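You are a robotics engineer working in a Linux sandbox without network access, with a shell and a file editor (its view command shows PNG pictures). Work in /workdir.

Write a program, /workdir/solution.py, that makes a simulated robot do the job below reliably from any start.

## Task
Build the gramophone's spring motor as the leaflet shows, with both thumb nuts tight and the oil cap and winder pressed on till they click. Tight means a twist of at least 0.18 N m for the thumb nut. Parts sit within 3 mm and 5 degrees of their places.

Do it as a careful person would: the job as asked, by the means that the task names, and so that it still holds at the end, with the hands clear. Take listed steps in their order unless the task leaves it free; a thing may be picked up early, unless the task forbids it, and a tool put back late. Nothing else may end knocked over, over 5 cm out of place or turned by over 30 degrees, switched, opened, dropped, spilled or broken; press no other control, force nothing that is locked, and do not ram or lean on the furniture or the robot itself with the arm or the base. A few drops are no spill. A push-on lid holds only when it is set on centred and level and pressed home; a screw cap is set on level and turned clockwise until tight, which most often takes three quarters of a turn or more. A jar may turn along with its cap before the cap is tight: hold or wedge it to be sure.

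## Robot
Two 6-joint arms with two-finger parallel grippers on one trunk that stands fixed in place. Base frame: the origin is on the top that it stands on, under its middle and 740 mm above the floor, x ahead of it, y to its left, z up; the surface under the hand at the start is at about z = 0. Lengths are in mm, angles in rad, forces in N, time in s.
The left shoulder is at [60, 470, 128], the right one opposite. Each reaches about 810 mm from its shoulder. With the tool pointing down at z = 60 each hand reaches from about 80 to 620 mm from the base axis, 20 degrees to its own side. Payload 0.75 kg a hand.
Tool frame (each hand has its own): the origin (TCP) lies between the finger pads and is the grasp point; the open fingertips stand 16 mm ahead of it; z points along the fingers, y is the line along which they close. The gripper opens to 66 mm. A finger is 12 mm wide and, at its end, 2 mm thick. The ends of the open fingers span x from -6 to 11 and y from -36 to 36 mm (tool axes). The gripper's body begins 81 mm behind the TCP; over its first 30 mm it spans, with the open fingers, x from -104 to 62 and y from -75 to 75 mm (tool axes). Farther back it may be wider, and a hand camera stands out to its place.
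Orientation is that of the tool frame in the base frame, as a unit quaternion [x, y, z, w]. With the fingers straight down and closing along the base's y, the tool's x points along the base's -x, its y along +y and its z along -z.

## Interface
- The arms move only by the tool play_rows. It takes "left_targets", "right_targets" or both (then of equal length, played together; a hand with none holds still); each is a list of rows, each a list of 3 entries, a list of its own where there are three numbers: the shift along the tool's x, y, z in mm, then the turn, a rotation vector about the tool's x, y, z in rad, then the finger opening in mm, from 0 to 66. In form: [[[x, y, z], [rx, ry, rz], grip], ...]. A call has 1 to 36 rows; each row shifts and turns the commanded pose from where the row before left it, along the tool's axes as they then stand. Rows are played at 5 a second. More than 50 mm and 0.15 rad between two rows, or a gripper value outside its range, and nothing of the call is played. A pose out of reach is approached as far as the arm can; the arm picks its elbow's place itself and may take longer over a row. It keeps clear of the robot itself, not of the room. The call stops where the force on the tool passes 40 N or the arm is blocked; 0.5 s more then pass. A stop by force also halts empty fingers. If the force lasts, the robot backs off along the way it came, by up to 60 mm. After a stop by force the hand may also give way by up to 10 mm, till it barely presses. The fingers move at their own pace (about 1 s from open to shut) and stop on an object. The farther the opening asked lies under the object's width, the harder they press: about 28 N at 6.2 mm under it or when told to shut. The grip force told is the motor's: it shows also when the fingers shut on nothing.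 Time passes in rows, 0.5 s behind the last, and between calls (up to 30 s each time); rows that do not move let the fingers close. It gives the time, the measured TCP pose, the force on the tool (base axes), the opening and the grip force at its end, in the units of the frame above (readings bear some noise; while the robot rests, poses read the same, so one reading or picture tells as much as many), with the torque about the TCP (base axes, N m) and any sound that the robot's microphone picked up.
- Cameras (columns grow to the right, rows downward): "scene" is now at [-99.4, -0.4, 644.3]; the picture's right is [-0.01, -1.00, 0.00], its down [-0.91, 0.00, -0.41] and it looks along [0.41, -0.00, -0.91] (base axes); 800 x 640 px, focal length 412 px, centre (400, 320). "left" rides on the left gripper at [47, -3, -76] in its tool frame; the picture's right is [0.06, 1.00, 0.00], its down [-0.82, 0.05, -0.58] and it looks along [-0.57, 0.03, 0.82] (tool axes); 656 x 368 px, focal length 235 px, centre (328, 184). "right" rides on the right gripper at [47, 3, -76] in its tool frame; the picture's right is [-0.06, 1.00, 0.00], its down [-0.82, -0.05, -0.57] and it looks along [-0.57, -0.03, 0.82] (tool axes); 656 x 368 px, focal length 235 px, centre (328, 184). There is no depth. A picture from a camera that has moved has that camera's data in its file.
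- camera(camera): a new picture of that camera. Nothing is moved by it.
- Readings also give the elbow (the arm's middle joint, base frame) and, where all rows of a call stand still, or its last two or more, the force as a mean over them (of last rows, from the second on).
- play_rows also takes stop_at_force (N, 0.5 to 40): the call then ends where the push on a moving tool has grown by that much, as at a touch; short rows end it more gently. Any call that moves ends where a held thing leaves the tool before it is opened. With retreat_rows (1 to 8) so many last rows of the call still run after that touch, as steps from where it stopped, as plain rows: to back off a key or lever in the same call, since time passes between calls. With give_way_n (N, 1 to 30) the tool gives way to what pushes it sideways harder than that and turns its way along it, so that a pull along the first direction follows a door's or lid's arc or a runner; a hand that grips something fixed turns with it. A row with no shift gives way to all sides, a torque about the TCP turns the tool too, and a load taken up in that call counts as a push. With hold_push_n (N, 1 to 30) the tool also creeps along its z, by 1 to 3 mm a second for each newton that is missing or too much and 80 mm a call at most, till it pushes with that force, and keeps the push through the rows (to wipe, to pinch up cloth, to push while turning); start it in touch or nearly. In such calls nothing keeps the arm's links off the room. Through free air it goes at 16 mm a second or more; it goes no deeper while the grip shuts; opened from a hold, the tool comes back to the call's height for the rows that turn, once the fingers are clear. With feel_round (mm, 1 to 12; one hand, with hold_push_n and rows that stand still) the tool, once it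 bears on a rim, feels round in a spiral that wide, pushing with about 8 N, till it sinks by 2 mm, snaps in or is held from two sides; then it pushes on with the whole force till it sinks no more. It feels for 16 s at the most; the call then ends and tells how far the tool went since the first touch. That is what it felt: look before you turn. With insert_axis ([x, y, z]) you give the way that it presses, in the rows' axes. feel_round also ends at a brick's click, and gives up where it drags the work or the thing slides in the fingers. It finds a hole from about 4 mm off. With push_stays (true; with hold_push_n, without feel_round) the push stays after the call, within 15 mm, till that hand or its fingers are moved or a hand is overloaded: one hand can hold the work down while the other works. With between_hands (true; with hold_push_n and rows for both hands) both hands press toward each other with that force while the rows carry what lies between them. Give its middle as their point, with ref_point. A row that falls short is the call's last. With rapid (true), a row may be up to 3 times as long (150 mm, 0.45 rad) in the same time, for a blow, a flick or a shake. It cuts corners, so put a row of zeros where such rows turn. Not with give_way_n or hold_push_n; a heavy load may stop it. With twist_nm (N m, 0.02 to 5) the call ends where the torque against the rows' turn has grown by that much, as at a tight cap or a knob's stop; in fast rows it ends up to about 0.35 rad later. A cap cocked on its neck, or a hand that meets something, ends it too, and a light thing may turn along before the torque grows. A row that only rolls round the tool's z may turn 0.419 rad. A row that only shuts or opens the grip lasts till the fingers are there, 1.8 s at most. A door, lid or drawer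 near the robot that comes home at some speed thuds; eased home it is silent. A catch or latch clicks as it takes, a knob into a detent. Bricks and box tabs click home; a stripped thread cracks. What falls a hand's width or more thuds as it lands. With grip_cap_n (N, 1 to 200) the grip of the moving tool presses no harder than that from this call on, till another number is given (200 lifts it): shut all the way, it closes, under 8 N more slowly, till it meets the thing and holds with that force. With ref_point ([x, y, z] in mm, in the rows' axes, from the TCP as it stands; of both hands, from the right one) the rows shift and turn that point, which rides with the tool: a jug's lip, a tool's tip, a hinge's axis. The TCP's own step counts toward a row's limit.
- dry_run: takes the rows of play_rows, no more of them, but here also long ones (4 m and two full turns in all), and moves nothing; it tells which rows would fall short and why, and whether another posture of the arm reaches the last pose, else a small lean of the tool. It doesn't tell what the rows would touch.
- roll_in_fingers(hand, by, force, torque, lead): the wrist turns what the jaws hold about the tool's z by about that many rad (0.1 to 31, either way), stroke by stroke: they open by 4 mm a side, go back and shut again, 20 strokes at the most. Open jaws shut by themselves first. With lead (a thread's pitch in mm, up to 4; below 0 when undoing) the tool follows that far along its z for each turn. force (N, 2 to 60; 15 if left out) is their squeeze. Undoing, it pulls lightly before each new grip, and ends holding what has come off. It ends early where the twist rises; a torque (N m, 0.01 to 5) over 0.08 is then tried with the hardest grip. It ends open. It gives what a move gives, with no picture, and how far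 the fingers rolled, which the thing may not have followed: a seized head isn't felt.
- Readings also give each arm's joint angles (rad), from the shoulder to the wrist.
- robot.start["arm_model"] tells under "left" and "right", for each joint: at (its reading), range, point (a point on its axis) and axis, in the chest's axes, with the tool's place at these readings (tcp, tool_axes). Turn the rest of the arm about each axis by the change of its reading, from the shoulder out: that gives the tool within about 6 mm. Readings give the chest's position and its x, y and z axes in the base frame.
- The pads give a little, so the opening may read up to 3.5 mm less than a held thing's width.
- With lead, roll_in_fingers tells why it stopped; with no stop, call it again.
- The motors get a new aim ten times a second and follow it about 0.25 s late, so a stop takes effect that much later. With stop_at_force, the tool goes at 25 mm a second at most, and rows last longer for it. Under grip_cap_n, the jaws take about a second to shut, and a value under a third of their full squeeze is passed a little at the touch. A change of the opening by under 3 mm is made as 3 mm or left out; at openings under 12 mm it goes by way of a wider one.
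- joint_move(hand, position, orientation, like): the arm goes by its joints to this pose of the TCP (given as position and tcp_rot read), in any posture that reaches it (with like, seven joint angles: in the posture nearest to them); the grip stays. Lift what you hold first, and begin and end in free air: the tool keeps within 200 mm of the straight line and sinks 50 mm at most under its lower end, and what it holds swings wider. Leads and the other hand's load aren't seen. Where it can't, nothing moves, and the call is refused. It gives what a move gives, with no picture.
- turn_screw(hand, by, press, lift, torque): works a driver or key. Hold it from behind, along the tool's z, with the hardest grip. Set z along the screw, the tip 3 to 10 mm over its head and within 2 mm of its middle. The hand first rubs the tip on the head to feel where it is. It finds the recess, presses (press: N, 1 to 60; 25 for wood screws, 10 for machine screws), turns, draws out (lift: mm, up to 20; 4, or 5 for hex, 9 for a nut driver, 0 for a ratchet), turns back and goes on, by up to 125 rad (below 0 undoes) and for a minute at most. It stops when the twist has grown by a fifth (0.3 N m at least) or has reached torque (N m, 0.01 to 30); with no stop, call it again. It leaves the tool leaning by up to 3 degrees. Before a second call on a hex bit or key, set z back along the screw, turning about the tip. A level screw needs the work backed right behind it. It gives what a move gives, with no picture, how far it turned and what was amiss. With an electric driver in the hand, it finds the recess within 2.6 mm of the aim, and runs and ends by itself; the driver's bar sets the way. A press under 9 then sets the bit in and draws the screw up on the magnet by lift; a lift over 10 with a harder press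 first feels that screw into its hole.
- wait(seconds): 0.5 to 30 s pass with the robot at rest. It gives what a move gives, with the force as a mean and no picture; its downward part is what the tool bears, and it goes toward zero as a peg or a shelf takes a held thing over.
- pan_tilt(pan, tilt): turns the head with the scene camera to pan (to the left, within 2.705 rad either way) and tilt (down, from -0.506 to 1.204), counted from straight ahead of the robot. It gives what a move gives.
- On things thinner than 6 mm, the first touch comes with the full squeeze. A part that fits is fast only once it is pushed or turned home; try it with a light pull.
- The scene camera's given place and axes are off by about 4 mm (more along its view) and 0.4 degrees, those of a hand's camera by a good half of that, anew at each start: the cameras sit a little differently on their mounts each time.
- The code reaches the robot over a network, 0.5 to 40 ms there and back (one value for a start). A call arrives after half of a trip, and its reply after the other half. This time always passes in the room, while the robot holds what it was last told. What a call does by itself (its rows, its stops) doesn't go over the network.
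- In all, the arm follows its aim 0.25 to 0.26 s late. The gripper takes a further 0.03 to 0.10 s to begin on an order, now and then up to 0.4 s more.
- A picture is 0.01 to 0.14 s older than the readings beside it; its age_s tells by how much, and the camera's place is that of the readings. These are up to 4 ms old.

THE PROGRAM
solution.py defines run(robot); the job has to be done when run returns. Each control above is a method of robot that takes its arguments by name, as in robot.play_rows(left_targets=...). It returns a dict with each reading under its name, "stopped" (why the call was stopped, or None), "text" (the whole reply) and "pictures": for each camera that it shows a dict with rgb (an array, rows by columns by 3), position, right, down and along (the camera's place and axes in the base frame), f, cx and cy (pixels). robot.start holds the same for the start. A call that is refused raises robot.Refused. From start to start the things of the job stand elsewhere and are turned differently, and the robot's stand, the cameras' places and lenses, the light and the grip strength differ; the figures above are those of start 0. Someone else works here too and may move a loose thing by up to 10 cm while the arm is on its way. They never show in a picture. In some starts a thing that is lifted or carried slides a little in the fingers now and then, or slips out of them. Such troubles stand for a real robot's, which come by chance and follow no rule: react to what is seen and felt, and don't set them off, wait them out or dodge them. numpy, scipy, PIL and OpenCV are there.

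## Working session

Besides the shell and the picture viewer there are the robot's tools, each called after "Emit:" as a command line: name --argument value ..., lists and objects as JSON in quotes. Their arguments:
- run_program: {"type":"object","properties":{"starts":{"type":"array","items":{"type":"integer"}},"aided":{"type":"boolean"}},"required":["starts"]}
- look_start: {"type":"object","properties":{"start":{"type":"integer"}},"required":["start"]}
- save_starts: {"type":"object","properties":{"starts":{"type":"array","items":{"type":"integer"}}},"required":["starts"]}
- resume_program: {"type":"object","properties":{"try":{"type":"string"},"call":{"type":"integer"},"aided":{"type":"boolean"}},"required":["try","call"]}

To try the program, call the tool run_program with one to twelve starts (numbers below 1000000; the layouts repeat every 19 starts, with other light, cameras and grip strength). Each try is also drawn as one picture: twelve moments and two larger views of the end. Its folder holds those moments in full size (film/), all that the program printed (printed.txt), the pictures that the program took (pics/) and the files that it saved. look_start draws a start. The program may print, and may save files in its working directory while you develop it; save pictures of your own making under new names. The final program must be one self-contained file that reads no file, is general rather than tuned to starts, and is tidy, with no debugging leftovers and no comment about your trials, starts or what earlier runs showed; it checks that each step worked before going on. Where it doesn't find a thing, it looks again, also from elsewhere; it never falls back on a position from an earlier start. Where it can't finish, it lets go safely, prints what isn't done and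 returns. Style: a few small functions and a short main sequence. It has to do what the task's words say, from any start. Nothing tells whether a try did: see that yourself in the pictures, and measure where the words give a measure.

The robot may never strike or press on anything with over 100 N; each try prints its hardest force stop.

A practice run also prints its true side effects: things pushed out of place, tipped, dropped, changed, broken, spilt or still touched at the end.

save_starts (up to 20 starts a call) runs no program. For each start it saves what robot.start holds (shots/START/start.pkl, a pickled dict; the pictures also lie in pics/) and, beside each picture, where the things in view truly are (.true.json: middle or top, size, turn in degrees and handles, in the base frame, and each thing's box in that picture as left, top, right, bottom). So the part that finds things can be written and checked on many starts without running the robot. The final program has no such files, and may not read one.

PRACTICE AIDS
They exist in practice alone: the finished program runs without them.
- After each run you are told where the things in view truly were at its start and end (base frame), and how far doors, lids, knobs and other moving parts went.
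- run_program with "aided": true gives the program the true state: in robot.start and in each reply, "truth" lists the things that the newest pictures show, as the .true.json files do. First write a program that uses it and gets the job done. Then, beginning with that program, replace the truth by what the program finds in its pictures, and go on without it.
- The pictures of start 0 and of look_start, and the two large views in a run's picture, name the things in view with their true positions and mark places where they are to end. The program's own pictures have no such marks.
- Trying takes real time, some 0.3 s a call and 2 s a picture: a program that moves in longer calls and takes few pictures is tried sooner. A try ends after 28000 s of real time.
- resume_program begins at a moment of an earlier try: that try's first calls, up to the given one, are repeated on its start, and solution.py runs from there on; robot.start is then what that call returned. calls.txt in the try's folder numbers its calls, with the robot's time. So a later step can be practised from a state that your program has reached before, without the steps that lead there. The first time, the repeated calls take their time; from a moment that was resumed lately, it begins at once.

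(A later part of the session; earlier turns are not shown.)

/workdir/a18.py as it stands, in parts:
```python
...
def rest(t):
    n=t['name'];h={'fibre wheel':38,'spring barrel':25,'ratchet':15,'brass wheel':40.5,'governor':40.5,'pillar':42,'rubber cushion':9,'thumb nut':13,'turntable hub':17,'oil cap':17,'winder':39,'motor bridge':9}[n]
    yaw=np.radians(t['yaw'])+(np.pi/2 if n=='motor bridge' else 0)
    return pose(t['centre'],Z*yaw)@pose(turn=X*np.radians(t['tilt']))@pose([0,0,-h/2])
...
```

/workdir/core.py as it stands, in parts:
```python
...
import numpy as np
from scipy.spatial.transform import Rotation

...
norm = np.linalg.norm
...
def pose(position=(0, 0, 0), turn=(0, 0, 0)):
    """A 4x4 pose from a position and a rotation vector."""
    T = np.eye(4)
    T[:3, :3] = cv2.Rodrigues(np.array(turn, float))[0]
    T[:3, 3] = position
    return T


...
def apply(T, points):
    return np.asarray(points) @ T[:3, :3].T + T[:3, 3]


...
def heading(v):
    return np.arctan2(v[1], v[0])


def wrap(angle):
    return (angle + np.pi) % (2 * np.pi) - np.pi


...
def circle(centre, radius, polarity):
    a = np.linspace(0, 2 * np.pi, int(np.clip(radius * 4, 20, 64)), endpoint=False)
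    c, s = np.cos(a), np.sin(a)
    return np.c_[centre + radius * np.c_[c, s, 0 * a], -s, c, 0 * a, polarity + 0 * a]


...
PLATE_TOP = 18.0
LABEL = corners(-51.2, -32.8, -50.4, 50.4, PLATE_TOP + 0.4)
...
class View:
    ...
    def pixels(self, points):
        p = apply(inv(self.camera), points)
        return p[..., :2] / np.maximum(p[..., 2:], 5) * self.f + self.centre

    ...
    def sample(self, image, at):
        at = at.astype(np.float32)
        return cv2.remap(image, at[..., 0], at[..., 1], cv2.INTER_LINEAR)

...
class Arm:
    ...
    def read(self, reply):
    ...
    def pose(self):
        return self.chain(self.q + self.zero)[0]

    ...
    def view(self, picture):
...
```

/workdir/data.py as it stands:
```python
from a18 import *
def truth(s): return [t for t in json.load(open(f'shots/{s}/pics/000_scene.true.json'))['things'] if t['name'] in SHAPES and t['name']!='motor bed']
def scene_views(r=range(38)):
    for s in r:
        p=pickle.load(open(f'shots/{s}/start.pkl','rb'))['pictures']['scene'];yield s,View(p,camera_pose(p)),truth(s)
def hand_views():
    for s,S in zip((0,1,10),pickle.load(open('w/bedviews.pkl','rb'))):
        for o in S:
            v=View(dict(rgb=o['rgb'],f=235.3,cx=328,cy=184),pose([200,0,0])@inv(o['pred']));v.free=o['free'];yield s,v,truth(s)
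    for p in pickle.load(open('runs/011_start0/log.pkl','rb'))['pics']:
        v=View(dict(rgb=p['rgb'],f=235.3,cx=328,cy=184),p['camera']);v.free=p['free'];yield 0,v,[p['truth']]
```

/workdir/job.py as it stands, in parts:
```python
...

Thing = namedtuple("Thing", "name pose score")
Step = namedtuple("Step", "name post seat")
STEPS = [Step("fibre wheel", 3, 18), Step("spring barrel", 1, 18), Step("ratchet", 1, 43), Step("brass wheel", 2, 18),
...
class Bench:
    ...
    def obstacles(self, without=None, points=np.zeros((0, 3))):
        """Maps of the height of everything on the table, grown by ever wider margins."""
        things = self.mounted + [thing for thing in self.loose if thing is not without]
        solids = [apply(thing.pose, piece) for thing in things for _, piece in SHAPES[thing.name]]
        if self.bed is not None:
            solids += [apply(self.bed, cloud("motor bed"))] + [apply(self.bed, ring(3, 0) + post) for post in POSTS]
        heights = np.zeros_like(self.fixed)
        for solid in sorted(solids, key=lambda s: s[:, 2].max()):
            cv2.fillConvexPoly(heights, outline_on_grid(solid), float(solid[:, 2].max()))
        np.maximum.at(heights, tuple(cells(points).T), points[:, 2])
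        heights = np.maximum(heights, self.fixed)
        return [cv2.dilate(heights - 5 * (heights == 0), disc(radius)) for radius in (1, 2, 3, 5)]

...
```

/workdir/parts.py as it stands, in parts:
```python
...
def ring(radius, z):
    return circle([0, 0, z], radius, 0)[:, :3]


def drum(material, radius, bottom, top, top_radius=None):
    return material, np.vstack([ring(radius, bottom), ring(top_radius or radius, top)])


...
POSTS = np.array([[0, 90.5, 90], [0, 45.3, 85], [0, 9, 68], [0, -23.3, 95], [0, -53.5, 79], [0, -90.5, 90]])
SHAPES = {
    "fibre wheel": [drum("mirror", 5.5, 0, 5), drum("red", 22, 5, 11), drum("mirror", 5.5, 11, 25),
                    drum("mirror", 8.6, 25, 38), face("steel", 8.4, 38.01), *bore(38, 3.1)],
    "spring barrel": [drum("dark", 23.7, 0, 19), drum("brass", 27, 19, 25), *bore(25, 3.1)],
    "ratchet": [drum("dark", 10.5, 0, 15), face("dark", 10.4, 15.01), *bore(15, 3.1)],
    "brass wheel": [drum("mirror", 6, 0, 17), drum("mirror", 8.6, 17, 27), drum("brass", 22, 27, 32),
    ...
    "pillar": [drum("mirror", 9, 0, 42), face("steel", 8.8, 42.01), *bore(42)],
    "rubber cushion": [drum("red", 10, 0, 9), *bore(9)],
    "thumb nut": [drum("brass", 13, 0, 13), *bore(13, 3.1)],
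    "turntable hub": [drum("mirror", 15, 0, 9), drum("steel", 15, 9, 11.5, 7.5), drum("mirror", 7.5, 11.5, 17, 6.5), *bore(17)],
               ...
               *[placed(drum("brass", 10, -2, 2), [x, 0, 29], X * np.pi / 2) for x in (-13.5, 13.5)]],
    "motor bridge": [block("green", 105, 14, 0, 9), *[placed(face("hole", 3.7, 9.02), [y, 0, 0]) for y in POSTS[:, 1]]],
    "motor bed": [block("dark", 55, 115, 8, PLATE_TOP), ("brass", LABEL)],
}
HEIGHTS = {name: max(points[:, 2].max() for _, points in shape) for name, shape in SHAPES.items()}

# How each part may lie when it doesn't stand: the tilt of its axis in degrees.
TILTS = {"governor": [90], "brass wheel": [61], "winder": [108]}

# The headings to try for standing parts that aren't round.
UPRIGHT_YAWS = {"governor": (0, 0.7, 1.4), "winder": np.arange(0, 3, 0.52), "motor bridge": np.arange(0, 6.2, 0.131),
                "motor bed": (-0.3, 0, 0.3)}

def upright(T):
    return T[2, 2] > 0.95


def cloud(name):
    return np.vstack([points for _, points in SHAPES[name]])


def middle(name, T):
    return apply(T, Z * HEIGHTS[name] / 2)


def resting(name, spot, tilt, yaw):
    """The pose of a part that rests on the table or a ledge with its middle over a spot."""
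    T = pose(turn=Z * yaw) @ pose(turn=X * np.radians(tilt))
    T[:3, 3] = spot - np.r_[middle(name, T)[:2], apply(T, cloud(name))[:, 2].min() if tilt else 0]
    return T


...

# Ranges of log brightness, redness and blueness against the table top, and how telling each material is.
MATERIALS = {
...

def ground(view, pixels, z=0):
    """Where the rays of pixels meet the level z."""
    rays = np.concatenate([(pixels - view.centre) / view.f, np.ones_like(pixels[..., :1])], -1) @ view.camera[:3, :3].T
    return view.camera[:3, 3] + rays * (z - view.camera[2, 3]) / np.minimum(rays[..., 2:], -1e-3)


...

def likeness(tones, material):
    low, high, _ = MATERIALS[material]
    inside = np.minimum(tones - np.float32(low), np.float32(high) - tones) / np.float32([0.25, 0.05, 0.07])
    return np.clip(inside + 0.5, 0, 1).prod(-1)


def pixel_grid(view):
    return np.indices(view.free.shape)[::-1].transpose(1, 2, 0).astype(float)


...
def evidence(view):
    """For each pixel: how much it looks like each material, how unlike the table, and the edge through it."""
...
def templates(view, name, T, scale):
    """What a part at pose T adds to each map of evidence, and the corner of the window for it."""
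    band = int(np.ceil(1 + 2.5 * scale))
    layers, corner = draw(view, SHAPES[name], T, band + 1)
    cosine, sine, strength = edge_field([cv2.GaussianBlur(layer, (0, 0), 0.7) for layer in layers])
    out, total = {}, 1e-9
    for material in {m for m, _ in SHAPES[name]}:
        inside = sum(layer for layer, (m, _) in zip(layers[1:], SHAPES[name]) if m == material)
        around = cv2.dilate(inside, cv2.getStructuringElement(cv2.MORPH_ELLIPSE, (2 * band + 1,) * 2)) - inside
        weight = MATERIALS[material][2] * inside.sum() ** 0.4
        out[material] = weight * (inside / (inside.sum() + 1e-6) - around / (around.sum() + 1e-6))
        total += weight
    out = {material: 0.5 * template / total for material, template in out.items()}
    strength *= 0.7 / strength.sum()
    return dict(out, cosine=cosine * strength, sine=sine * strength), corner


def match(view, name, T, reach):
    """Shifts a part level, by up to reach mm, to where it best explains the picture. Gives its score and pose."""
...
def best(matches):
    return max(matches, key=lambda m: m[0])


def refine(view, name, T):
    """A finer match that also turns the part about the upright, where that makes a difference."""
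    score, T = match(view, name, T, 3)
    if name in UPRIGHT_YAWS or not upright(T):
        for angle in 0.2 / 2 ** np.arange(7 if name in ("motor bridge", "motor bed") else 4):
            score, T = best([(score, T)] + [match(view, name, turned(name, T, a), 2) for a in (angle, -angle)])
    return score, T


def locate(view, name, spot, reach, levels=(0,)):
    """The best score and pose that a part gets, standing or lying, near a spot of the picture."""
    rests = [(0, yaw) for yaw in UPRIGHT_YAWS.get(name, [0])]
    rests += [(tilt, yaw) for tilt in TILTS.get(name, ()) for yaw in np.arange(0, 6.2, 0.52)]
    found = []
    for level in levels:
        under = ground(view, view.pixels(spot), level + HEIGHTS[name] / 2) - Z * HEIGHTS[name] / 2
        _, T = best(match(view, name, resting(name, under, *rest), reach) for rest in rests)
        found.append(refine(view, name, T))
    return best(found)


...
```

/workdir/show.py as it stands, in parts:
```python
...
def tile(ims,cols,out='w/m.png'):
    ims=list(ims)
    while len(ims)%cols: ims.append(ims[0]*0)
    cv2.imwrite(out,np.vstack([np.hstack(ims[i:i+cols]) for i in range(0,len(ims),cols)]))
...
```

```bash
cd /workdir; python3 - <<'E'
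s=open('parts.py').read()
old=s[s.index("# Ranges of log brightness"):s.index("def ground(")]
new='''# How telling each material is, and the ranges of its log brightness, redness and blueness against the table top.
MATERIALS = {
    "table": (0, [[-0.5, -0.05, -0.1], [0.2, 0.05, 0.06]]),
    "wood": (0, [[-0.9, 0.09, -0.45], [0.12, 0.32, -0.08]]),
    "brass": (1, [[-2.2, -0.02, -9], [0.6, 0.28, -0.38]], [[0.05, -0.02, -9], [0.9, 0.14, -0.12]]),
    "red": (1, [[-9, 0.35, -9], [0, 9, 9]]),
    "green": (1, [[-9, -9, -9], [0, -0.25, 9]]),
    "dark": (1, [[-9, -0.4, -0.2], [-0.9, 0.2, 9]]),
    "hole": (0.7, [[-9, -9, -9], [-1.1, 9, 9]]),
    "steel": (1, [[-1.7, -0.3, 0.08], [9, 0.15, 9]]),
    "mirror": (0.5, [[-1.8, -0.2, -0.5], [-0.33, 0.5, 9]], [[-1.8, -0.2, 0.1], [9, 0.1, 9]]),
    "white": (1, [[0.13, -0.08, -0.02], [9, 0.04, 0.11]]),
    "cream": (0.5, [[-0.5, -0.1, 0.03], [0.4, 0.04, 0.13]]),
}


'''
s=s.replace(old,new)
old=s[s.index("def likeness("):s.index("def pixel_grid(")]
new='''def likeness(tones, material):
    insides = [np.minimum(tones - low, high - tones) for low, high in np.float32(MATERIALS[material][1:])]
    return np.max([np.clip(inside / np.float32([0.25, 0.05, 0.07]) + 0.5, 0, 1).prod(-1) for inside in insides], 0)


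'''
s=s.replace(old,new).replace("MATERIALS[material][2]","MATERIALS[material][0]")
old=s[s.index("def locate("):]
new='''def rests(name):
    """The tilts and headings in which a part may be found."""
    return [(0, yaw) for yaw in UPRIGHT_YAWS.get(name, [0])] + [
        (tilt, yaw) for tilt in TILTS.get(name, ()) for yaw in np.arange(0, 6.2, 0.52)]


def locate(view, name, pixel, reach, level=0, options=None):
    """The best score and pose that a part gets near a pixel, in any of the ways that it may rest."""
    found = []
    for tilt, yaw in options or rests(name):
        rise = middle(name, resting(name, np.zeros(3), tilt, yaw))[2]
        found.append(match(view, name, resting(name, ground(view, pixel, level + rise) - Z * rise, tilt, yaw), reach))
    return best(found)


def silhouette(view, points):
    return cv2.convexHull(np.int32(np.clip(view.pixels(points), -3000, 3000).round()))
'''
s=s.replace(old,new)
s=s.replace('''TILTS = {"governor": [90], "brass wheel": [61], "winder": [108]}''','''TILTS = {"governor": [90], "brass wheel": [61], "winder": [108], "pillar": [90]}''')
s=s.replace('''"motor bridge": np.arange(0, 6.2, 0.131),
                "motor bed": (-0.3, 0, 0.3)}''','''"motor bed": (-0.3, 0, 0.3)}''')
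s=s.replace('''    if name in UPRIGHT_YAWS or not upright(T):
        for angle in 0.2 / 2 ** np.arange(7 if name in ("motor bridge", "motor bed") else 4):''','''    if name in UPRIGHT_YAWS or name == "motor bridge" or not upright(T):
        for angle in 0.2 / 2 ** (np.arange(1, 7) if name.startswith("motor") else np.arange(4)):''')
s=s.replace('''def cloud(name):
    return np.vstack([points for _, points in SHAPES[name]])


''','').replace('''HEIGHTS = {name: max(points[:, 2].max() for _, points in shape) for name, shape in SHAPES.items()}''','''CLOUDS = {name: np.vstack([points for _, points in shape]) for name, shape in SHAPES.items()}
HEIGHTS = {name: points[:, 2].max() for name, points in CLOUDS.items()}
Thing = namedtuple("Thing", "name pose score")''')
s=s.replace("cloud(name)","CLOUDS[name]")
open('parts.py','w').write(s)
s=open('job.py').read()
s=s.replace("cloud(name)","CLOUDS[name]").replace('cloud("motor bed")','CLOUDS["motor bed"]').replace('Thing = namedtuple("Thing", "name pose score")\n','')
open('job.py','w').write(s)
E
cat > room.py <<'E'
from parts import *

# ---------------------------------------------------------------- the table top

CELL = 3.0
GRID = np.stack(np.meshgrid(np.arange(-150, 760, CELL), np.arange(-660, 660, CELL), [0], indexing="ij"), -1)[:, :, 0]
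TABLE = (abs(GRID[..., 0] - 250) < 300) & (abs(GRID[..., 1]) < 520)
BOARD_TOP, REST_TOP = 12, 22


def cells(points):
    """The indices of the points' cells in a map of the table."""
    at = np.clip(np.int32((points[..., :2] - GRID[0, 0, :2]) / CELL + 0.5), 0, np.array(GRID.shape[:2]) - 1)
    return at[..., 0], at[..., 1]


def disc(radius):
    return cv2.getStructuringElement(cv2.MORPH_ELLIPSE, (2 * int(radius) + 1,) * 2)


def outline_on_grid(points):
    return cv2.convexHull(np.stack(cells(points)[::-1], -1))


def footprint(points):
    return cv2.fillConvexPoly(np.zeros(GRID.shape[:2], np.uint8), outline_on_grid(points), 1) > 0


def from_above(view, image, z=0):
    return view.sample(np.float32(image), view.pixels(GRID + Z * z))


def patches(mask, gaps, least_area):
    """The connected patches of a map once its gaps are closed and its thin streaks gone, the largest first."""
    mask = cv2.morphologyEx(cv2.morphologyEx(np.uint8(mask), cv2.MORPH_CLOSE, disc(gaps)), cv2.MORPH_OPEN, disc(2))
    _, labels, stats, _ = cv2.connectedComponentsWithStats(mask)
    areas = stats[1:, cv2.CC_STAT_AREA] * CELL ** 2
    return [labels == i + 1 for i in np.argsort(-areas) if areas[i] > least_area]


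def fixtures(view, arms):
    """Heights of the leaflet, which leans back from the table's far side, and of the robot's own feet."""
    heights = np.zeros(GRID.shape[:2], np.float32)
    paper = from_above(view, view.maps["steel"] + view.maps["white"] + view.maps["cream"]) > 0.5
    for patch in patches(paper & (GRID[..., 0] > 340) & (abs(GRID[..., 1]) < 450), 1, 20000)[:1]:
        heights += np.minimum(2.1 * CELL * footprint(GRID[patch]).cumsum(0), 280)
    feet = [(np.zeros(3), 48, 50), (np.zeros(3), 36, 120)]
    feet += [(arm.shoulder, radius, height) for arm in arms for radius, height in ((106, 22), (70, 120))]
    for centre, radius, height in feet:
        heights = np.maximum(heights, np.float32(height) * (norm((GRID - centre)[..., :2], axis=-1) < radius))
    return heights


def ledges(view, fixed, bed):
    """The level at which a part would stand on each cell: on the table, on wood or on the bed."""
    wood, green = (from_above(view, view.maps[material], BOARD_TOP) > 0.4 for material in ("wood", "green"))
    levels = np.zeros(GRID.shape[:2], np.float32)
    plate = footprint(apply(bed, CLOUDS["motor bed"]))
    for patch in patches((wood | green) & TABLE & (fixed == 0) & ~plate, 1, 3000):
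        if (patch & wood).sum() * CELL ** 2 > 1200:
            levels[footprint(GRID[patch])] = BOARD_TOP
    levels[plate] = PLATE_TOP
    return levels


def bed_solids(bed):
    return [apply(bed, LABEL)] + [apply(bed, drum("mirror", 3, PLATE_TOP - top, 0)[1] + [x, y, top]) for x, y, top in POSTS]


def find_bridge(view, fixed, levels):
    """The bridge, from the long green patch that it makes."""
    found = []
    for patch in patches((from_above(view, view.maps["green"], 27) > 0.4) & TABLE & (fixed == 0), 2, 2500)[:2]:
        centre = GRID[patch].mean(0) + 27 * Z
        yaw = heading(np.linalg.svd(GRID[patch] - centre + 27 * Z, full_matrices=False)[2][0])
        level = {0: 0, BOARD_TOP: REST_TOP}.get(np.median(levels[patch]), PLATE_TOP)
        for turn in (yaw, yaw + np.pi):
            T = locate(view, "motor bridge", view.pixels(centre), 25, level, [(0, turn)])[1]
            found.append(refine(view, "motor bridge", T))
    return [Thing("motor bridge", T, score) for score, T in sorted(found, key=lambda f: -f[0])[:1]]


def identify(view, pixel, reach, levels, names):
    """Each of the named parts as it would best explain the picture near a pixel, the best first."""
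    near = ground(view, pixel, 15) + ring(20, 0)
    things = []
    for level in np.unique(levels[cells(near)]):
        for name in names:
            score, T = locate(view, name, pixel, reach, level)
            things.append(Thing(name, T, score - 0.1 * (levels[cells(middle(name, T))] != level)))
    things.sort(key=lambda thing: -thing.score)
    for i, (name, T, score) in enumerate(things[:3]):
        finer, T = refine(view, name, T)
        things[i] = Thing(name, T, finer - 0.1 * (levels[cells(middle(name, T))] != round(apply(T, CLOUDS[name])[:, 2].min())))
    return sorted(things, key=lambda thing: -thing.score)


def sightings(view, fixed, levels, solids, names):
    """Every spot that stands out from the table, and isn't one of the known solids, with what it could be."""
    spots, scale = ground(view, pixel_grid(view)), view.f / view.camera[2, 3]
    open_table = (TABLE & (cv2.dilate(fixed, disc(1)) == 0))[cells(spots)]
    open_table &= norm(spots - view.camera[:3, 3], axis=-1) < 2.2 * view.camera[2, 3]
    level = cv2.dilate(levels, disc(4))[cells(ground(view, pixel_grid(view), 10))]
    plain = (level == BOARD_TOP) * view.maps["wood"] + (level == PLATE_TOP) * np.minimum(3 * view.maps["dark"], 1)
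    odd = np.float32(view.maps["odd"] * (1 - plain) * open_table)

    def rule_out(image, points):
        hull = silhouette(view, points)
        cv2.polylines(cv2.fillConvexPoly(image, hull, 0), [hull], True, 0, int(5 * scale) + 1)

    for solid in solids:
        rule_out(odd, solid)
    odd = cv2.GaussianBlur(odd, (0, 0), 4 * scale) + 0.2 * cv2.GaussianBlur(odd, (0, 0), 12 * scale)
    found = []
    for _ in range(60):
        _, peak, _, pixel = cv2.minMaxLoc(odd)
        if peak < 0.33:
            break
        cv2.circle(odd, pixel, int(15 * scale), 0, -1)
        found.append(identify(view, np.array(pixel, float), 18, levels, names))
        if found[-1][0].score > 0.45:
            rule_out(odd, apply(found[-1][0].pose, CLOUDS[found[-1][0].name]))
    return found


def distance(a, b):
    return norm((middle(a.name, a.pose) - middle(b.name, b.pose))[:2])


def share_out(found, names):
    """Gives each named part the spot that suits it best; clear sightings that are left over stay as obstacles."""
    spots = []
    for ranked in sorted(found, key=lambda ranked: -ranked[0].score):
        if all(distance(ranked[0], kept[0]) > 4 + min(abs(CLOUDS[kept[0].name][:, 0]).max(), 18) for kept in spots):
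            spots.append(ranked)
    choices = [[next(thing for thing in ranked if thing.name == name) for name in names] for ranked in spots]
    gains = [[thing.score - 0.5 * (ranked[0].score - thing.score) for thing in row] for ranked, row in zip(spots, choices)]
    gains = np.maximum(np.reshape(gains, (len(spots), len(names))) - 0.2, 0)
    given = {i: choices[i][j] for i, j in zip(*linear_sum_assignment(-gains)) if gains[i, j] > 0}
    return list(given.values()), [ranked[0] for i, ranked in enumerate(spots) if i not in given and ranked[0].score > 0.42]
E
sed -i 's/^from scipy.spatial.transform import Rotation/from scipy.optimize import linear_sum_assignment\nfrom scipy.spatial.transform import Rotation/' core.py
cat > a22.py <<'E'
from data import *
from room import *
import time,types
NAMES=[n for n in SHAPES if not n.startswith('motor')]+['pillar','rubber cushion','thumb nut']
def job(a):
    s,v,ts=a;t0=time.time()
    v.maps=evidence(v);arms=[types.SimpleNamespace(shoulder=np.array([60,y,128.])) for y in(470,-470)]
    sc,bed=locate(v,'motor bed',v.pixels(np.array([200.,0,9])),200);sc,bed=refine(v,'motor bed',match(v,'motor bed',bed,15)[1])
    fixed=fixtures(v,arms);lv=ledges(v,fixed,bed)
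    n,lab,st,_=cv2.connectedComponentsWithStats(np.uint8(v.maps['dark']>.3))
    arm=np.isin(lab,[i for i in range(1,n) if st[i,1]<100 and st[i,4]>1500]);v.maps['odd']*=1-cv2.dilate(np.uint8(arm),disc(4))
    B=find_bridge(v,fixed,lv)
    F=sightings(v,fixed,lv,bed_solids(bed)+[apply(b.pose,CLOUDS[b.name]) for b in B],list(dict.fromkeys(NAMES)))
    I,extra=share_out(F,NAMES);I+=B
    im=v.rgb[...,::-1].copy();out=[];errs=[];low=[]
    off=np.median([min(((middle(i.name,i.pose)-t['centre'])[:2] for i in I),key=norm) for t in ts],0)
    for t in ts:
        c=[i for i in I if i.name==t['name']];d=[norm((middle(i.name,i.pose)-t['centre'])[:2]-off) for i in c]
        if not c or min(d)>9: out.append(f"MISS {t['name']} {t['centre'][:2]} {np.round(d)} {[round(i.score,2) for i in c]}");continue
        i=c[np.argmin(d)];errs.append(min(d));low.append((round(i.score,2),i.name[:7]))
        if t['name']=='motor bridge':
            e=np.degrees(wrap(heading(i.pose[:,0])-np.radians(t['yaw'])))
            out.append(f"br {e:.0f}")
        if upright(i.pose)!=(t['tilt']<5): out.append(f"TILT {t['name']}")
        if abs(middle(i.name,i.pose)[2]-t['centre'][2])>4: out.append(f"LEVEL {t['name']}")
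    for i in I+extra: cv2.polylines(im,[silhouette(v,apply(i.pose,CLOUDS[i.name]))],True,(255,0,0) if any(i is k for k in I) else (0,0,255))
    top=from_above(v,im).astype('u1');top[(fixed>0)&(cv2.erode(fixed,disc(1))==0)]=(0,0,255);top[(lv>0)&(cv2.erode(lv,disc(1))==0)]=(0,255,0)
    return f"{s} n{len(F)} e{max(errs):.0f} {min(low)} {' '.join(out)} X{[(e.name[:4],round(e.score,2),*e.pose[:2,3].astype(int).tolist()) for e in extra][:3]} {time.time()-t0:.0f}s",top[::-1,::-1][40:-20,30:-30]
from multiprocessing import Pool
cv2.setNumThreads(1)
O=Pool(2).map(job,list(scene_views(eval(sys.argv[1]))))
for o in O: print(o[0].replace('np.float64','').replace('np.float32',''))
tile([o[1] for o in O[:16]],4)
E
OMP_NUM_THREADS=1 python3 a22.py "range(16)"
```

```text
0 n60 e6 ((0.42), 'turntab') br 179 MISS oil cap [131.0, -309.0] [270.] [(0.27)] X[('wind', (0.45), 144, 20), ('pill', (0.43), -16, -45), ('pill', (0.43), -11, 43)] 16s
1 n60 e4 ((0.41), 'oil cap') br 180 X[('pill', (0.47), 267, -286), ('pill', (0.45), -12, 43), ('pill', (0.45), -4, -45)] 18s
2 n60 e5 ((0.38), 'winder') br 180 MISS oil cap [108.0, 100.0] [64.] [(0.32)] X[('pill', (0.44), -23, -44), ('pill', (0.44), -14, 46), ('pill', (0.43), -28, 48)] 15s
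3 n60 e5 ((0.39), 'oil cap') br 180 X[('pill', (0.47), 141, -97), ('pill', (0.45), -6, 48), ('pill', (0.44), -17, -43)] 16s
4 n60 e7 ((0.49), 'governo') LEVEL brass wheel br 180 MISS pillar [398.0, -46.0] [325. 187.] [(0.58), (0.47)] MISS oil cap [341.0, 36.0] [366.] [(0.28)] MISS winder [34.0, -281.0] [285.] [(0.35)] X[('pill', (0.43), -19, -48)] 16s
5 n60 e4 ((0.53), 'turntab') br 180 MISS pillar [380.0, 52.0] [375. 364.] [(0.58), (0.49)] MISS oil cap [274.0, 143.0] [220.] [(0.3)] MISS winder [81.0, -285.0] [275.] [(0.39)] X[('gove', (0.45), 281, -76), ('pill', (0.44), 239, 246)] 15s
6 n60 e5 ((0.38), 'turntab') br 180 MISS oil cap [125.0, -173.0] [] [] X[('pill', (0.53), 258, -254), ('pill', (0.45), 259, -196)] 17s
7 n60 e5 ((0.56), 'governo') br 179 MISS turntable hub [98.0, 31.0] [] [] MISS oil cap [167.0, 239.0] [229.] [(0.47)] X[('pill', (0.49), 0, 50), ('pill', (0.44), -14, -41), ('pill', (0.43), 60, -30)] 14s
8 n60 e5 ((0.49), 'governo') br -180 MISS oil cap [203.0, -239.0] [] [] X[('pill', (0.46), 251, -301), ('pill', (0.44), 195, 109)] 14s
9 n60 e9 ((0.47), 'turntab') br 180 X[('pill', (0.48), 310, -251), ('turn', (0.46), 38, -79), ('pill', (0.42), -20, 48)] 16s
10 n60 e9 ((0.41), 'turntab') br 180 MISS pillar [373.0, -18.0] [362. 448.] [(0.76), (0.45)] TILT winder LEVEL winder X[('pill', (0.43), 237, -247), ('pill', (0.42), -2, 49)] 15s
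11 n60 e4 ((0.5), 'turntab') MISS governor [342.0, 298.0] [10.] [(0.59)] br -180 MISS pillar [414.0, -314.0] [ 10. 352.] [(0.59), (0.56)] MISS oil cap [105.0, 74.0] [] [] X[('pill', (0.5), 255, -280), ('pill', (0.44), -25, -53), ('pill', (0.43), 226, 179)] 15s
12 n60 e7 ((0.58), 'governo') br 179 MISS pillar [81.0, -5.0] [301.  91.] [(0.6), (0.48)] MISS turntable hub [127.0, -161.0] [] [] MISS oil cap [182.0, -140.0] [70.] [(0.53)] X[('pill', (0.47), 265, -169), ('pill', (0.43), -16, -45), ('pill', (0.43), 81, -5)] 16s
13 n60 e7 ((0.41), 'winder') MISS governor [200.0, 155.0] [] [] br -179 MISS rubber cushion [301.0, -97.0] [] [] MISS pillar [376.0, -286.0] [341. 247.] [(0.63), (0.4)] MISS rubber cushion [84.0, -284.0] [] [] MISS thumb nut [323.0, -179.0] [164.] [(0.82)] MISS oil cap [96.0, -41.0] [] [] X[] 12s
14 n60 e3 ((0.45), 'turntab') br -179 X[('pill', (0.5), 310, -165), ('pill', (0.48), 198, -104), ('pill', (0.48), -8, 44)] 17s
15 n60 e3 ((0.42), 'oil cap') MISS brass wheel [304.0, 329.0] [13.] [(0.73)] br 180 X[('pill', (0.45), -15, 49), ('pill', (0.44), 144, -104), ('pill', (0.44), -12, -46)] 15s
```

View /workdir/w/m.png

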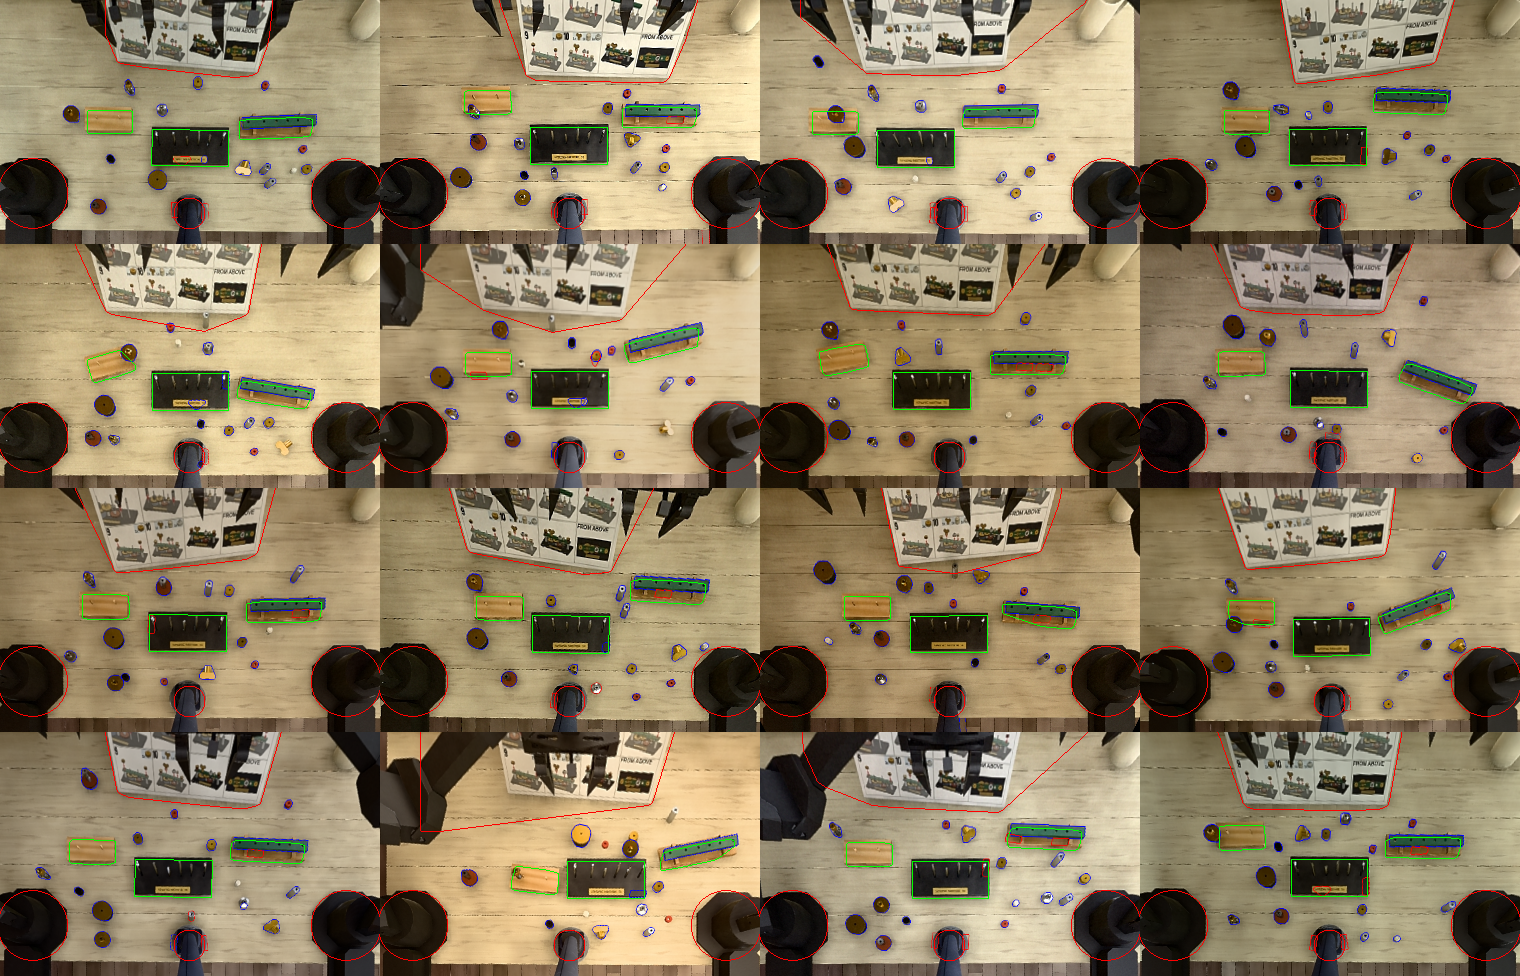

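```bash
cd /workdir; python3 - <<'E'
s=open('room.py').read()
old=s[s.index("def patches("):s.index("def ledges(")]
new='''def patches(mask, gaps, streaks, least_area):
    """The patches of a map once its gaps and holes are closed and its thin streaks gone, the largest first."""
    mask = binary_fill_holes(cv2.morphologyEx(np.uint8(mask), cv2.MORPH_CLOSE, disc(gaps)))
    _, labels, stats, _ = cv2.connectedComponentsWithStats(cv2.morphologyEx(np.uint8(mask), cv2.MORPH_OPEN, disc(streaks)))
    areas = stats[1:, cv2.CC_STAT_AREA] * CELL ** 2
    return [labels == i + 1 for i in np.argsort(-areas) if areas[i] > least_area]


def robot_feet(arms):
    pole = np.vstack([ring(38, 0), ring(38, 120), ring(30, 300) - 90 * X])
    return [drum("dark", 48, 0, 50)[1], pole] + [
        drum("dark", radius, 0, top)[1] + arm.shoulder * [1, 1, 0] for arm in arms for radius, top in ((106, 22), (70, 120))]


def height_map(solids):
    heights = np.zeros(GRID.shape[:2], np.float32)
    for solid in sorted(solids, key=lambda points: points[:, 2].max()):
        cv2.fillConvexPoly(heights, outline_on_grid(solid), float(solid[:, 2].max()))
    return heights


def fixtures(view, arms):
    """Heights of the robot's own feet and of the leaflet, which leans back from the table's far side."""
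    heights = np.minimum(height_map(robot_feet(arms)), 120)
    paper = from_above(view, view.maps["steel"] + view.maps["white"] + view.maps["cream"] - view.maps["dark"]) > 0.5
    for patch in patches(paper & (GRID[..., 0] > 340) & (abs(GRID[..., 1]) < 450), 2, 7, 20000)[:1]:
        heights += np.minimum(2.1 * CELL * cv2.dilate(np.uint8(footprint(GRID[patch])), np.ones((1, 5))).cumsum(0), 280)
    return heights


'''
s=s.replace(old,new).replace("~plate, 1, 3000)","~plate, 1, 2, 3000)").replace("(fixed == 0), 2, 2500)","(fixed == 0), 2, 2, 2500)")
s=s.replace("""    odd = cv2.GaussianBlur(odd, (0, 0), 4 * scale) + 0.2 * cv2.GaussianBlur(odd, (0, 0), 12 * scale)
""","""    odd = cv2.morphologyEx(odd, cv2.MORPH_OPEN, disc(0.5 + 3.5 * scale))
    odd = cv2.GaussianBlur(odd, (0, 0), 3 * scale) + 0.2 * cv2.GaussianBlur(odd, (0, 0), 12 * scale)
""").replace("peak < 0.33","peak < 0.24")
old=s[s.index("def identify("):s.index("def sightings(")]
new='''def identify(view, pixel, reach, levels, names):
    """Each of the named parts as it would best explain the picture near a pixel, the best first."""
    def rated(name, score, T):
        astray = abs(levels[cells(middle(name, T))] - apply(T, CLOUDS[name])[:, 2].min()) > 2
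        return Thing(name, T, score - 0.1 * astray - 0.1 * (upright(T) == (name == "winder")))

    things = []
    for level in np.unique(levels[cells(ground(view, pixel, 15) + ring(20, 0))]):
        for name in names:
            for tilt in [0] + TILTS.get(name, []):
                things.append(rated(name, *locate(view, name, pixel, reach, level, tilt)))
    things.sort(key=lambda thing: -thing.score)
    things[:3] = [rated(thing.name, *refine(view, thing.name, thing.pose)) for thing in things[:3]]
    return sorted(things, key=lambda thing: -thing.score)


'''
s=s.replace(old,new).replace("25, level, [(0, turn)])","25, level, yaws=[turn])")
open('room.py','w').write(s)
s=open('parts.py').read()
old=s[s.index("def rests("):s.index("def silhouette(")]
new='''def locate(view, name, pixel, reach, level=0, tilt=0, yaws=None):
    """The best score and pose that a part gets near a pixel, resting on a level with a given tilt."""
    rise = Z * middle(name, resting(name, np.zeros(3), tilt, 0))[2]
    spot = ground(view, pixel, level + rise[2]) - rise
    yaws = yaws or (np.arange(0, 6.2, 0.52) if tilt else UPRIGHT_YAWS.get(name, [0]))
    return best(match(view, name, resting(name, spot, tilt, yaw), reach) for yaw in yaws)


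'''
open('parts.py','w').write(s.replace(old,new))
s=open('core.py').read().replace("from scipy.optimize","from scipy.ndimage import binary_fill_holes\nfrom scipy.optimize");open('core.py','w').write(s)
s=open('a22.py').read().replace("bed_solids(bed)+[","robot_feet(arms)+bed_solids(bed)+[").replace("min(d)>9","min(d)>12")
s=s.replace("""out.append(f"br {e:.0f}")""","""out+=[f"br {e:.0f}"]*int(abs(e)<178)""").replace("tile([o[1] for o in O[:16]],4)","tile([o[1] for o in O if 'MISS' in o[0]][:12] or [O[0][1]],4)")
open('a22.py','w').write(s)
E
OMP_NUM_THREADS=1 python3 a22.py "range(38)" | cut -c1-210
python3 - <<'E'
import sys; sys.path.insert(0,'/workdir')
from data import *
ims=[]
for s,v,ts in scene_views(range(19)):
    t=[t for t in ts if 'bridge' in t['name']][0];T=pose(t['centre'],Z*np.radians(t['yaw']))
    g=np.stack(np.meshgrid(np.linspace(-120,120,360),np.linspace(30,-30,70),[4.5]),-1)[:,:,0]
    ims.append(v.sample(v.rgb[...,::-1].copy(),v.pixels(apply(T,g))))
tile(ims,4,'/workdir/w/m1.png')
E
```

```text
multiprocessing.pool.RemoteTraceback: 
"""
Traceback (most recent call last):
  File "/workdir/a22.py", line 28, in job
    return f"{s} n{len(F)} e{max(errs):.0f} {min(low)} {' '.join(out)} X{[(e.name[:4],round(e.score,2),*e.pose[:2,3].astype(int).tolist()) for e in extra][:3]} {time.time()-t0:.0f}s",top[::-1,::-1][40:-20,30:-30]
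                             ~~~^^^^^^
ValueError: max() iterable argument is empty
"""

The above exception was the direct cause of the following exception:

Traceback (most recent call last):
  File "/workdir/a22.py", line 31, in <module>
    O=Pool(2).map(job,list(scene_views(eval(sys.argv[1]))))
ValueError: max() iterable argument is empty
```

View /workdir/w/m1.png

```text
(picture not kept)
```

```bash
cd /workdir; sed -i 's/e{max(errs):.0f} {min(low)}/e{max(errs+[0]):.0f} {min(low+[(9,)])}/' a22.py; OMP_NUM_THREADS=1 python3 a22.py "range(38)" | cut -c1-200
```

```text
0 n60 e6 ((0.42), 'turntab')  X[] 15s
1 n60 e4 ((0.41), 'oil cap')  X[] 17s
2 n60 e5 ((0.38), 'winder') MISS oil cap [108.0, 100.0] [63.] [(0.32)] X[] 16s
3 n60 e5 ((0.39), 'oil cap')  X[('thum', (0.43), 371, 287)] 15s
4 n60 e8 ((0.34), 'winder') LEVEL brass wheel X[] 15s
5 n60 e4 ((0.43), 'pillar') MISS oil cap [274.0, 143.0] [220.] [(0.31)] MISS winder [81.0, -285.0] [312.] [(0.33)] X[] 14s
6 n60 e5 ((0.38), 'turntab')  X[] 16s
7 n60 e5 ((0.39), 'turntab')  X[] 16s
8 n60 e5 ((0.5), 'governo')  X[] 14s
9 n60 e9 ((0.47), 'turntab')  X[] 14s
10 n60 e3 ((0.41), 'turntab')  X[] 16s
11 n60 e9 ((0.5), 'turntab')  X[] 17s
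12 n60 e7 ((0.39), 'turntab')  X[] 17s
13 n60 e0 (9,) MISS fibre wheel [200.0, 299.0] [] [] MISS spring barrel [321.0, -26.0] [] [] MISS brass wheel [290.0, -170.0] [] [] MISS ratchet [66.0, 65.0] [566.] [(0.26)] MISS governor [200.0, 155.
14 n60 e2 ((0.45), 'turntab')  X[] 16s
15 n58 e3 ((0.42), 'oil cap') MISS brass wheel [304.0, 329.0] [13.] [(0.73)] X[] 15s
16 n60 e4 ((0.47), 'turntab')  X[] 15s
17 n60 e4 ((0.45), 'turntab') MISS governor [364.0, 141.0] [] [] X[] 17s
18 n50 e9 ((0.5), 'pillar') LEVEL governor X[] 12s
19 n60 e3 ((0.43), 'turntab') MISS oil cap [131.0, -309.0] [269.] [(0.3)] X[] 16s
20 n60 e3 ((0.48), 'governo')  X[] 17s
21 n60 e3 ((0.52), 'turntab')  X[] 15s
22 n60 e3 ((0.45), 'pillar') MISS governor [313.0, 138.0] [] [] X[('thum', (0.54), 373, 286)] 15s
23 n59 e8 ((0.42), 'oil cap') LEVEL brass wheel X[] 16s
24 n60 e8 ((0.47), 'turntab')  X[] 16s
25 n60 e2 ((0.52), 'turntab')  X[('pill', (0.43), 255, -235)] 17s
26 n60 e8 ((0.38), 'turntab')  X[] 14s
27 n60 e8 ((0.51), 'governo')  X[('pill', (0.43), 233, -288)] 16s
28 n60 e3 ((0.47), 'turntab')  X[] 17s
29 n60 e4 ((0.58), 'turntab')  X[] 17s
30 n60 e7 ((0.44), 'turntab') MISS oil cap [105.0, 74.0] [127.] [(0.32)] X[] 16s
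31 n60 e6 ((0.48), 'turntab')  X[] 15s
32 n60 e3 ((0.45), 'oil cap') MISS brass wheel [290.0, -170.0] [14.] [(0.66)] X[] 15s
33 n60 e7 ((0.54), 'oil cap')  X[] 12s
34 n39 e9 ((0.38), 'oil cap') LEVEL brass wheel X[] 8s
35 n60 e2 ((0.51), 'turntab')  X[] 16s
36 n60 e3 ((0.45), 'turntab')  X[] 15s
37 n60 e8 ((0.45), 'pillar') LEVEL governor X[] 13s
```

```bash
cd /workdir; python3 - <<'E'
s=open('a22.py').read()
s=s.replace("    top=from_above","    for r in F: cv2.circle(im,tuple(np.int32(v.pixels(middle(r[0].name,r[0].pose)))),2,(255,0,255),-1)\n    top=from_above").replace("tile([o[1] for o in O if 'MISS' in o[0]][:12] or [O[0][1]],4)","tile([cv2.resize(o[1],None,fx=1.35,fy=1.35) for o in O][:6],3)")
open('a22.py','w').write(s)
E
OMP_NUM_THREADS=1 python3 a22.py "(2,5,13,17,22,4)" >/dev/null
```

```text
(no output)
```

View /workdir/w/m.png

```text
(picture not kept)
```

```bash
cd /workdir; python3 - <<'E'
s=open('room.py').read()
s=s.replace('view.maps["steel"] + view.maps["white"] + view.maps["cream"] - view.maps["dark"]','view.maps["steel"] - view.maps["dark"]')
s=s.replace('np.minimum(3 * view.maps["dark"], 1)','view.maps["plate"]')
s=s.replace("int(5 * scale) + 1)","int(12 * scale) + 1)")
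s=s.replace("levels[footprint(GRID[patch])] = BOARD_TOP","levels[footprint(cv2.boxPoints(cv2.minAreaRect(np.float32(GRID[patch][:, :2]))))] = BOARD_TOP")
s=s.replace("odd = cv2.GaussianBlur(odd, (0, 0), 3 * scale) + 0.2 * cv2.GaussianBlur(odd, (0, 0), 12 * scale)","odd = (cv2.GaussianBlur(odd, (0, 0), 3 * scale) + 0.2 * cv2.GaussianBlur(odd, (0, 0), 12 * scale)) * (odd > 0.15)")
open('room.py','w').write(s)
s=open('parts.py').read()
s=s.replace('''    "brass": (1,''','''    "plate": (0, [[-9, -0.6, -0.35], [-0.5, 0.3, 9]]),
    "brass": (1,''')
open('parts.py','w').write(s)
s=open('a22.py').read().replace("np.uint8(v.maps['dark']>.3)","np.uint8(v.maps['plate']>.5)").replace("st[i,1]<100 and","st[i,1]<100 and 0<1 and").replace("X{[","{[")
s=s.replace("for o in O: print(","for o in O:\n  if any(k in o[0] for k in('MISS','LEVEL','TILT','br ','[(','n60')): print(")+"\nprint([int(o[0].split()[1][1:]) for o in O],O[0][0][-4:])\n"
open('a22.py','w').write(s)
E
OMP_NUM_THREADS=1 python3 a22.py "range(38)" | cut -c1-200
```

```text
0 n60 e6 ((0.42), 'turntab')  [] 20s
1 n60 e4 ((0.41), 'oil cap')  [('pill', (0.44), 440, -221)] 15s
2 n60 e4 ((0.38), 'winder')  [] 17s
5 n54 e4 ((0.43), 'pillar') MISS oil cap [274.0, 143.0] [220.] [(0.31)] MISS winder [81.0, -285.0] [312.] [(0.34)] [] 15s
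6 n44 e5 ((0.38), 'turntab')  [('pill', (0.43), 258, -254)] 14s
7 n60 e5 ((0.39), 'turntab')  [] 18s
10 n49 e9 ((0.41), 'turntab') TILT winder LEVEL winder [] 14s
12 n60 e7 ((0.39), 'turntab')  [] 14s
13 n60 e12 ((0.41), 'winder') TILT brass wheel LEVEL brass wheel [] 14s
14 n60 e3 ((0.45), 'turntab')  [] 17s
15 n40 e3 ((0.42), 'oil cap') MISS brass wheel [304.0, 329.0] [13.] [(0.73)] [] 10s
17 n60 e4 ((0.45), 'turntab')  [] 16s
18 n49 e9 ((0.5), 'pillar') LEVEL governor [] 12s
19 n60 e4 ((0.43), 'turntab')  [] 18s
20 n60 e3 ((0.48), 'governo')  [] 19s
21 n60 e3 ((0.52), 'turntab')  [] 17s
22 n60 e3 ((0.45), 'pillar') MISS governor [313.0, 138.0] [] [] [] 15s
25 n54 e3 ((0.52), 'turntab')  [('pill', (0.47), 255, -248), ('pill', (0.43), 255, -235)] 17s
26 n53 e8 ((0.38), 'turntab')  [('pill', (0.48), 298, -74)] 13s
27 n49 e8 ((0.51), 'governo')  [('pill', (0.43), 233, -288)] 14s
28 n60 e3 ((0.47), 'turntab')  [] 19s
30 n60 e7 ((0.44), 'turntab')  [] 17s
31 n60 e6 ((0.48), 'turntab')  [] 18s
32 n60 e3 ((0.45), 'turntab') MISS brass wheel [290.0, -170.0] [15.] [(0.64)] MISS oil cap [96.0, -42.0] [382.] [(0.28)] [] 10s
34 n30 e9 ((0.38), 'oil cap') LEVEL brass wheel [] 7s
35 n60 e2 ((0.51), 'turntab')  [] 17s
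36 n60 e3 ((0.45), 'turntab')  [('pill', (0.5), 258, -277), ('pill', (0.44), 258, -249)] 19s
37 n60 e9 ((0.45), 'pillar') LEVEL governor [] 15s
[60, 60, 60, 39, 55, 54, 44, 60, 40, 42, 49, 48, 60, 60, 60, 40, 43, 60, 49, 60, 60, 60, 60, 42, 54, 54, 53, 49, 60, 56, 60, 60, 60, 49, 30, 60, 60, 60]  20s
```

```bash
cd /workdir; OMP_NUM_THREADS=1 python3 a22.py "(0,5,18,15,22,32)" >/dev/null
```

```text
(no output)
```

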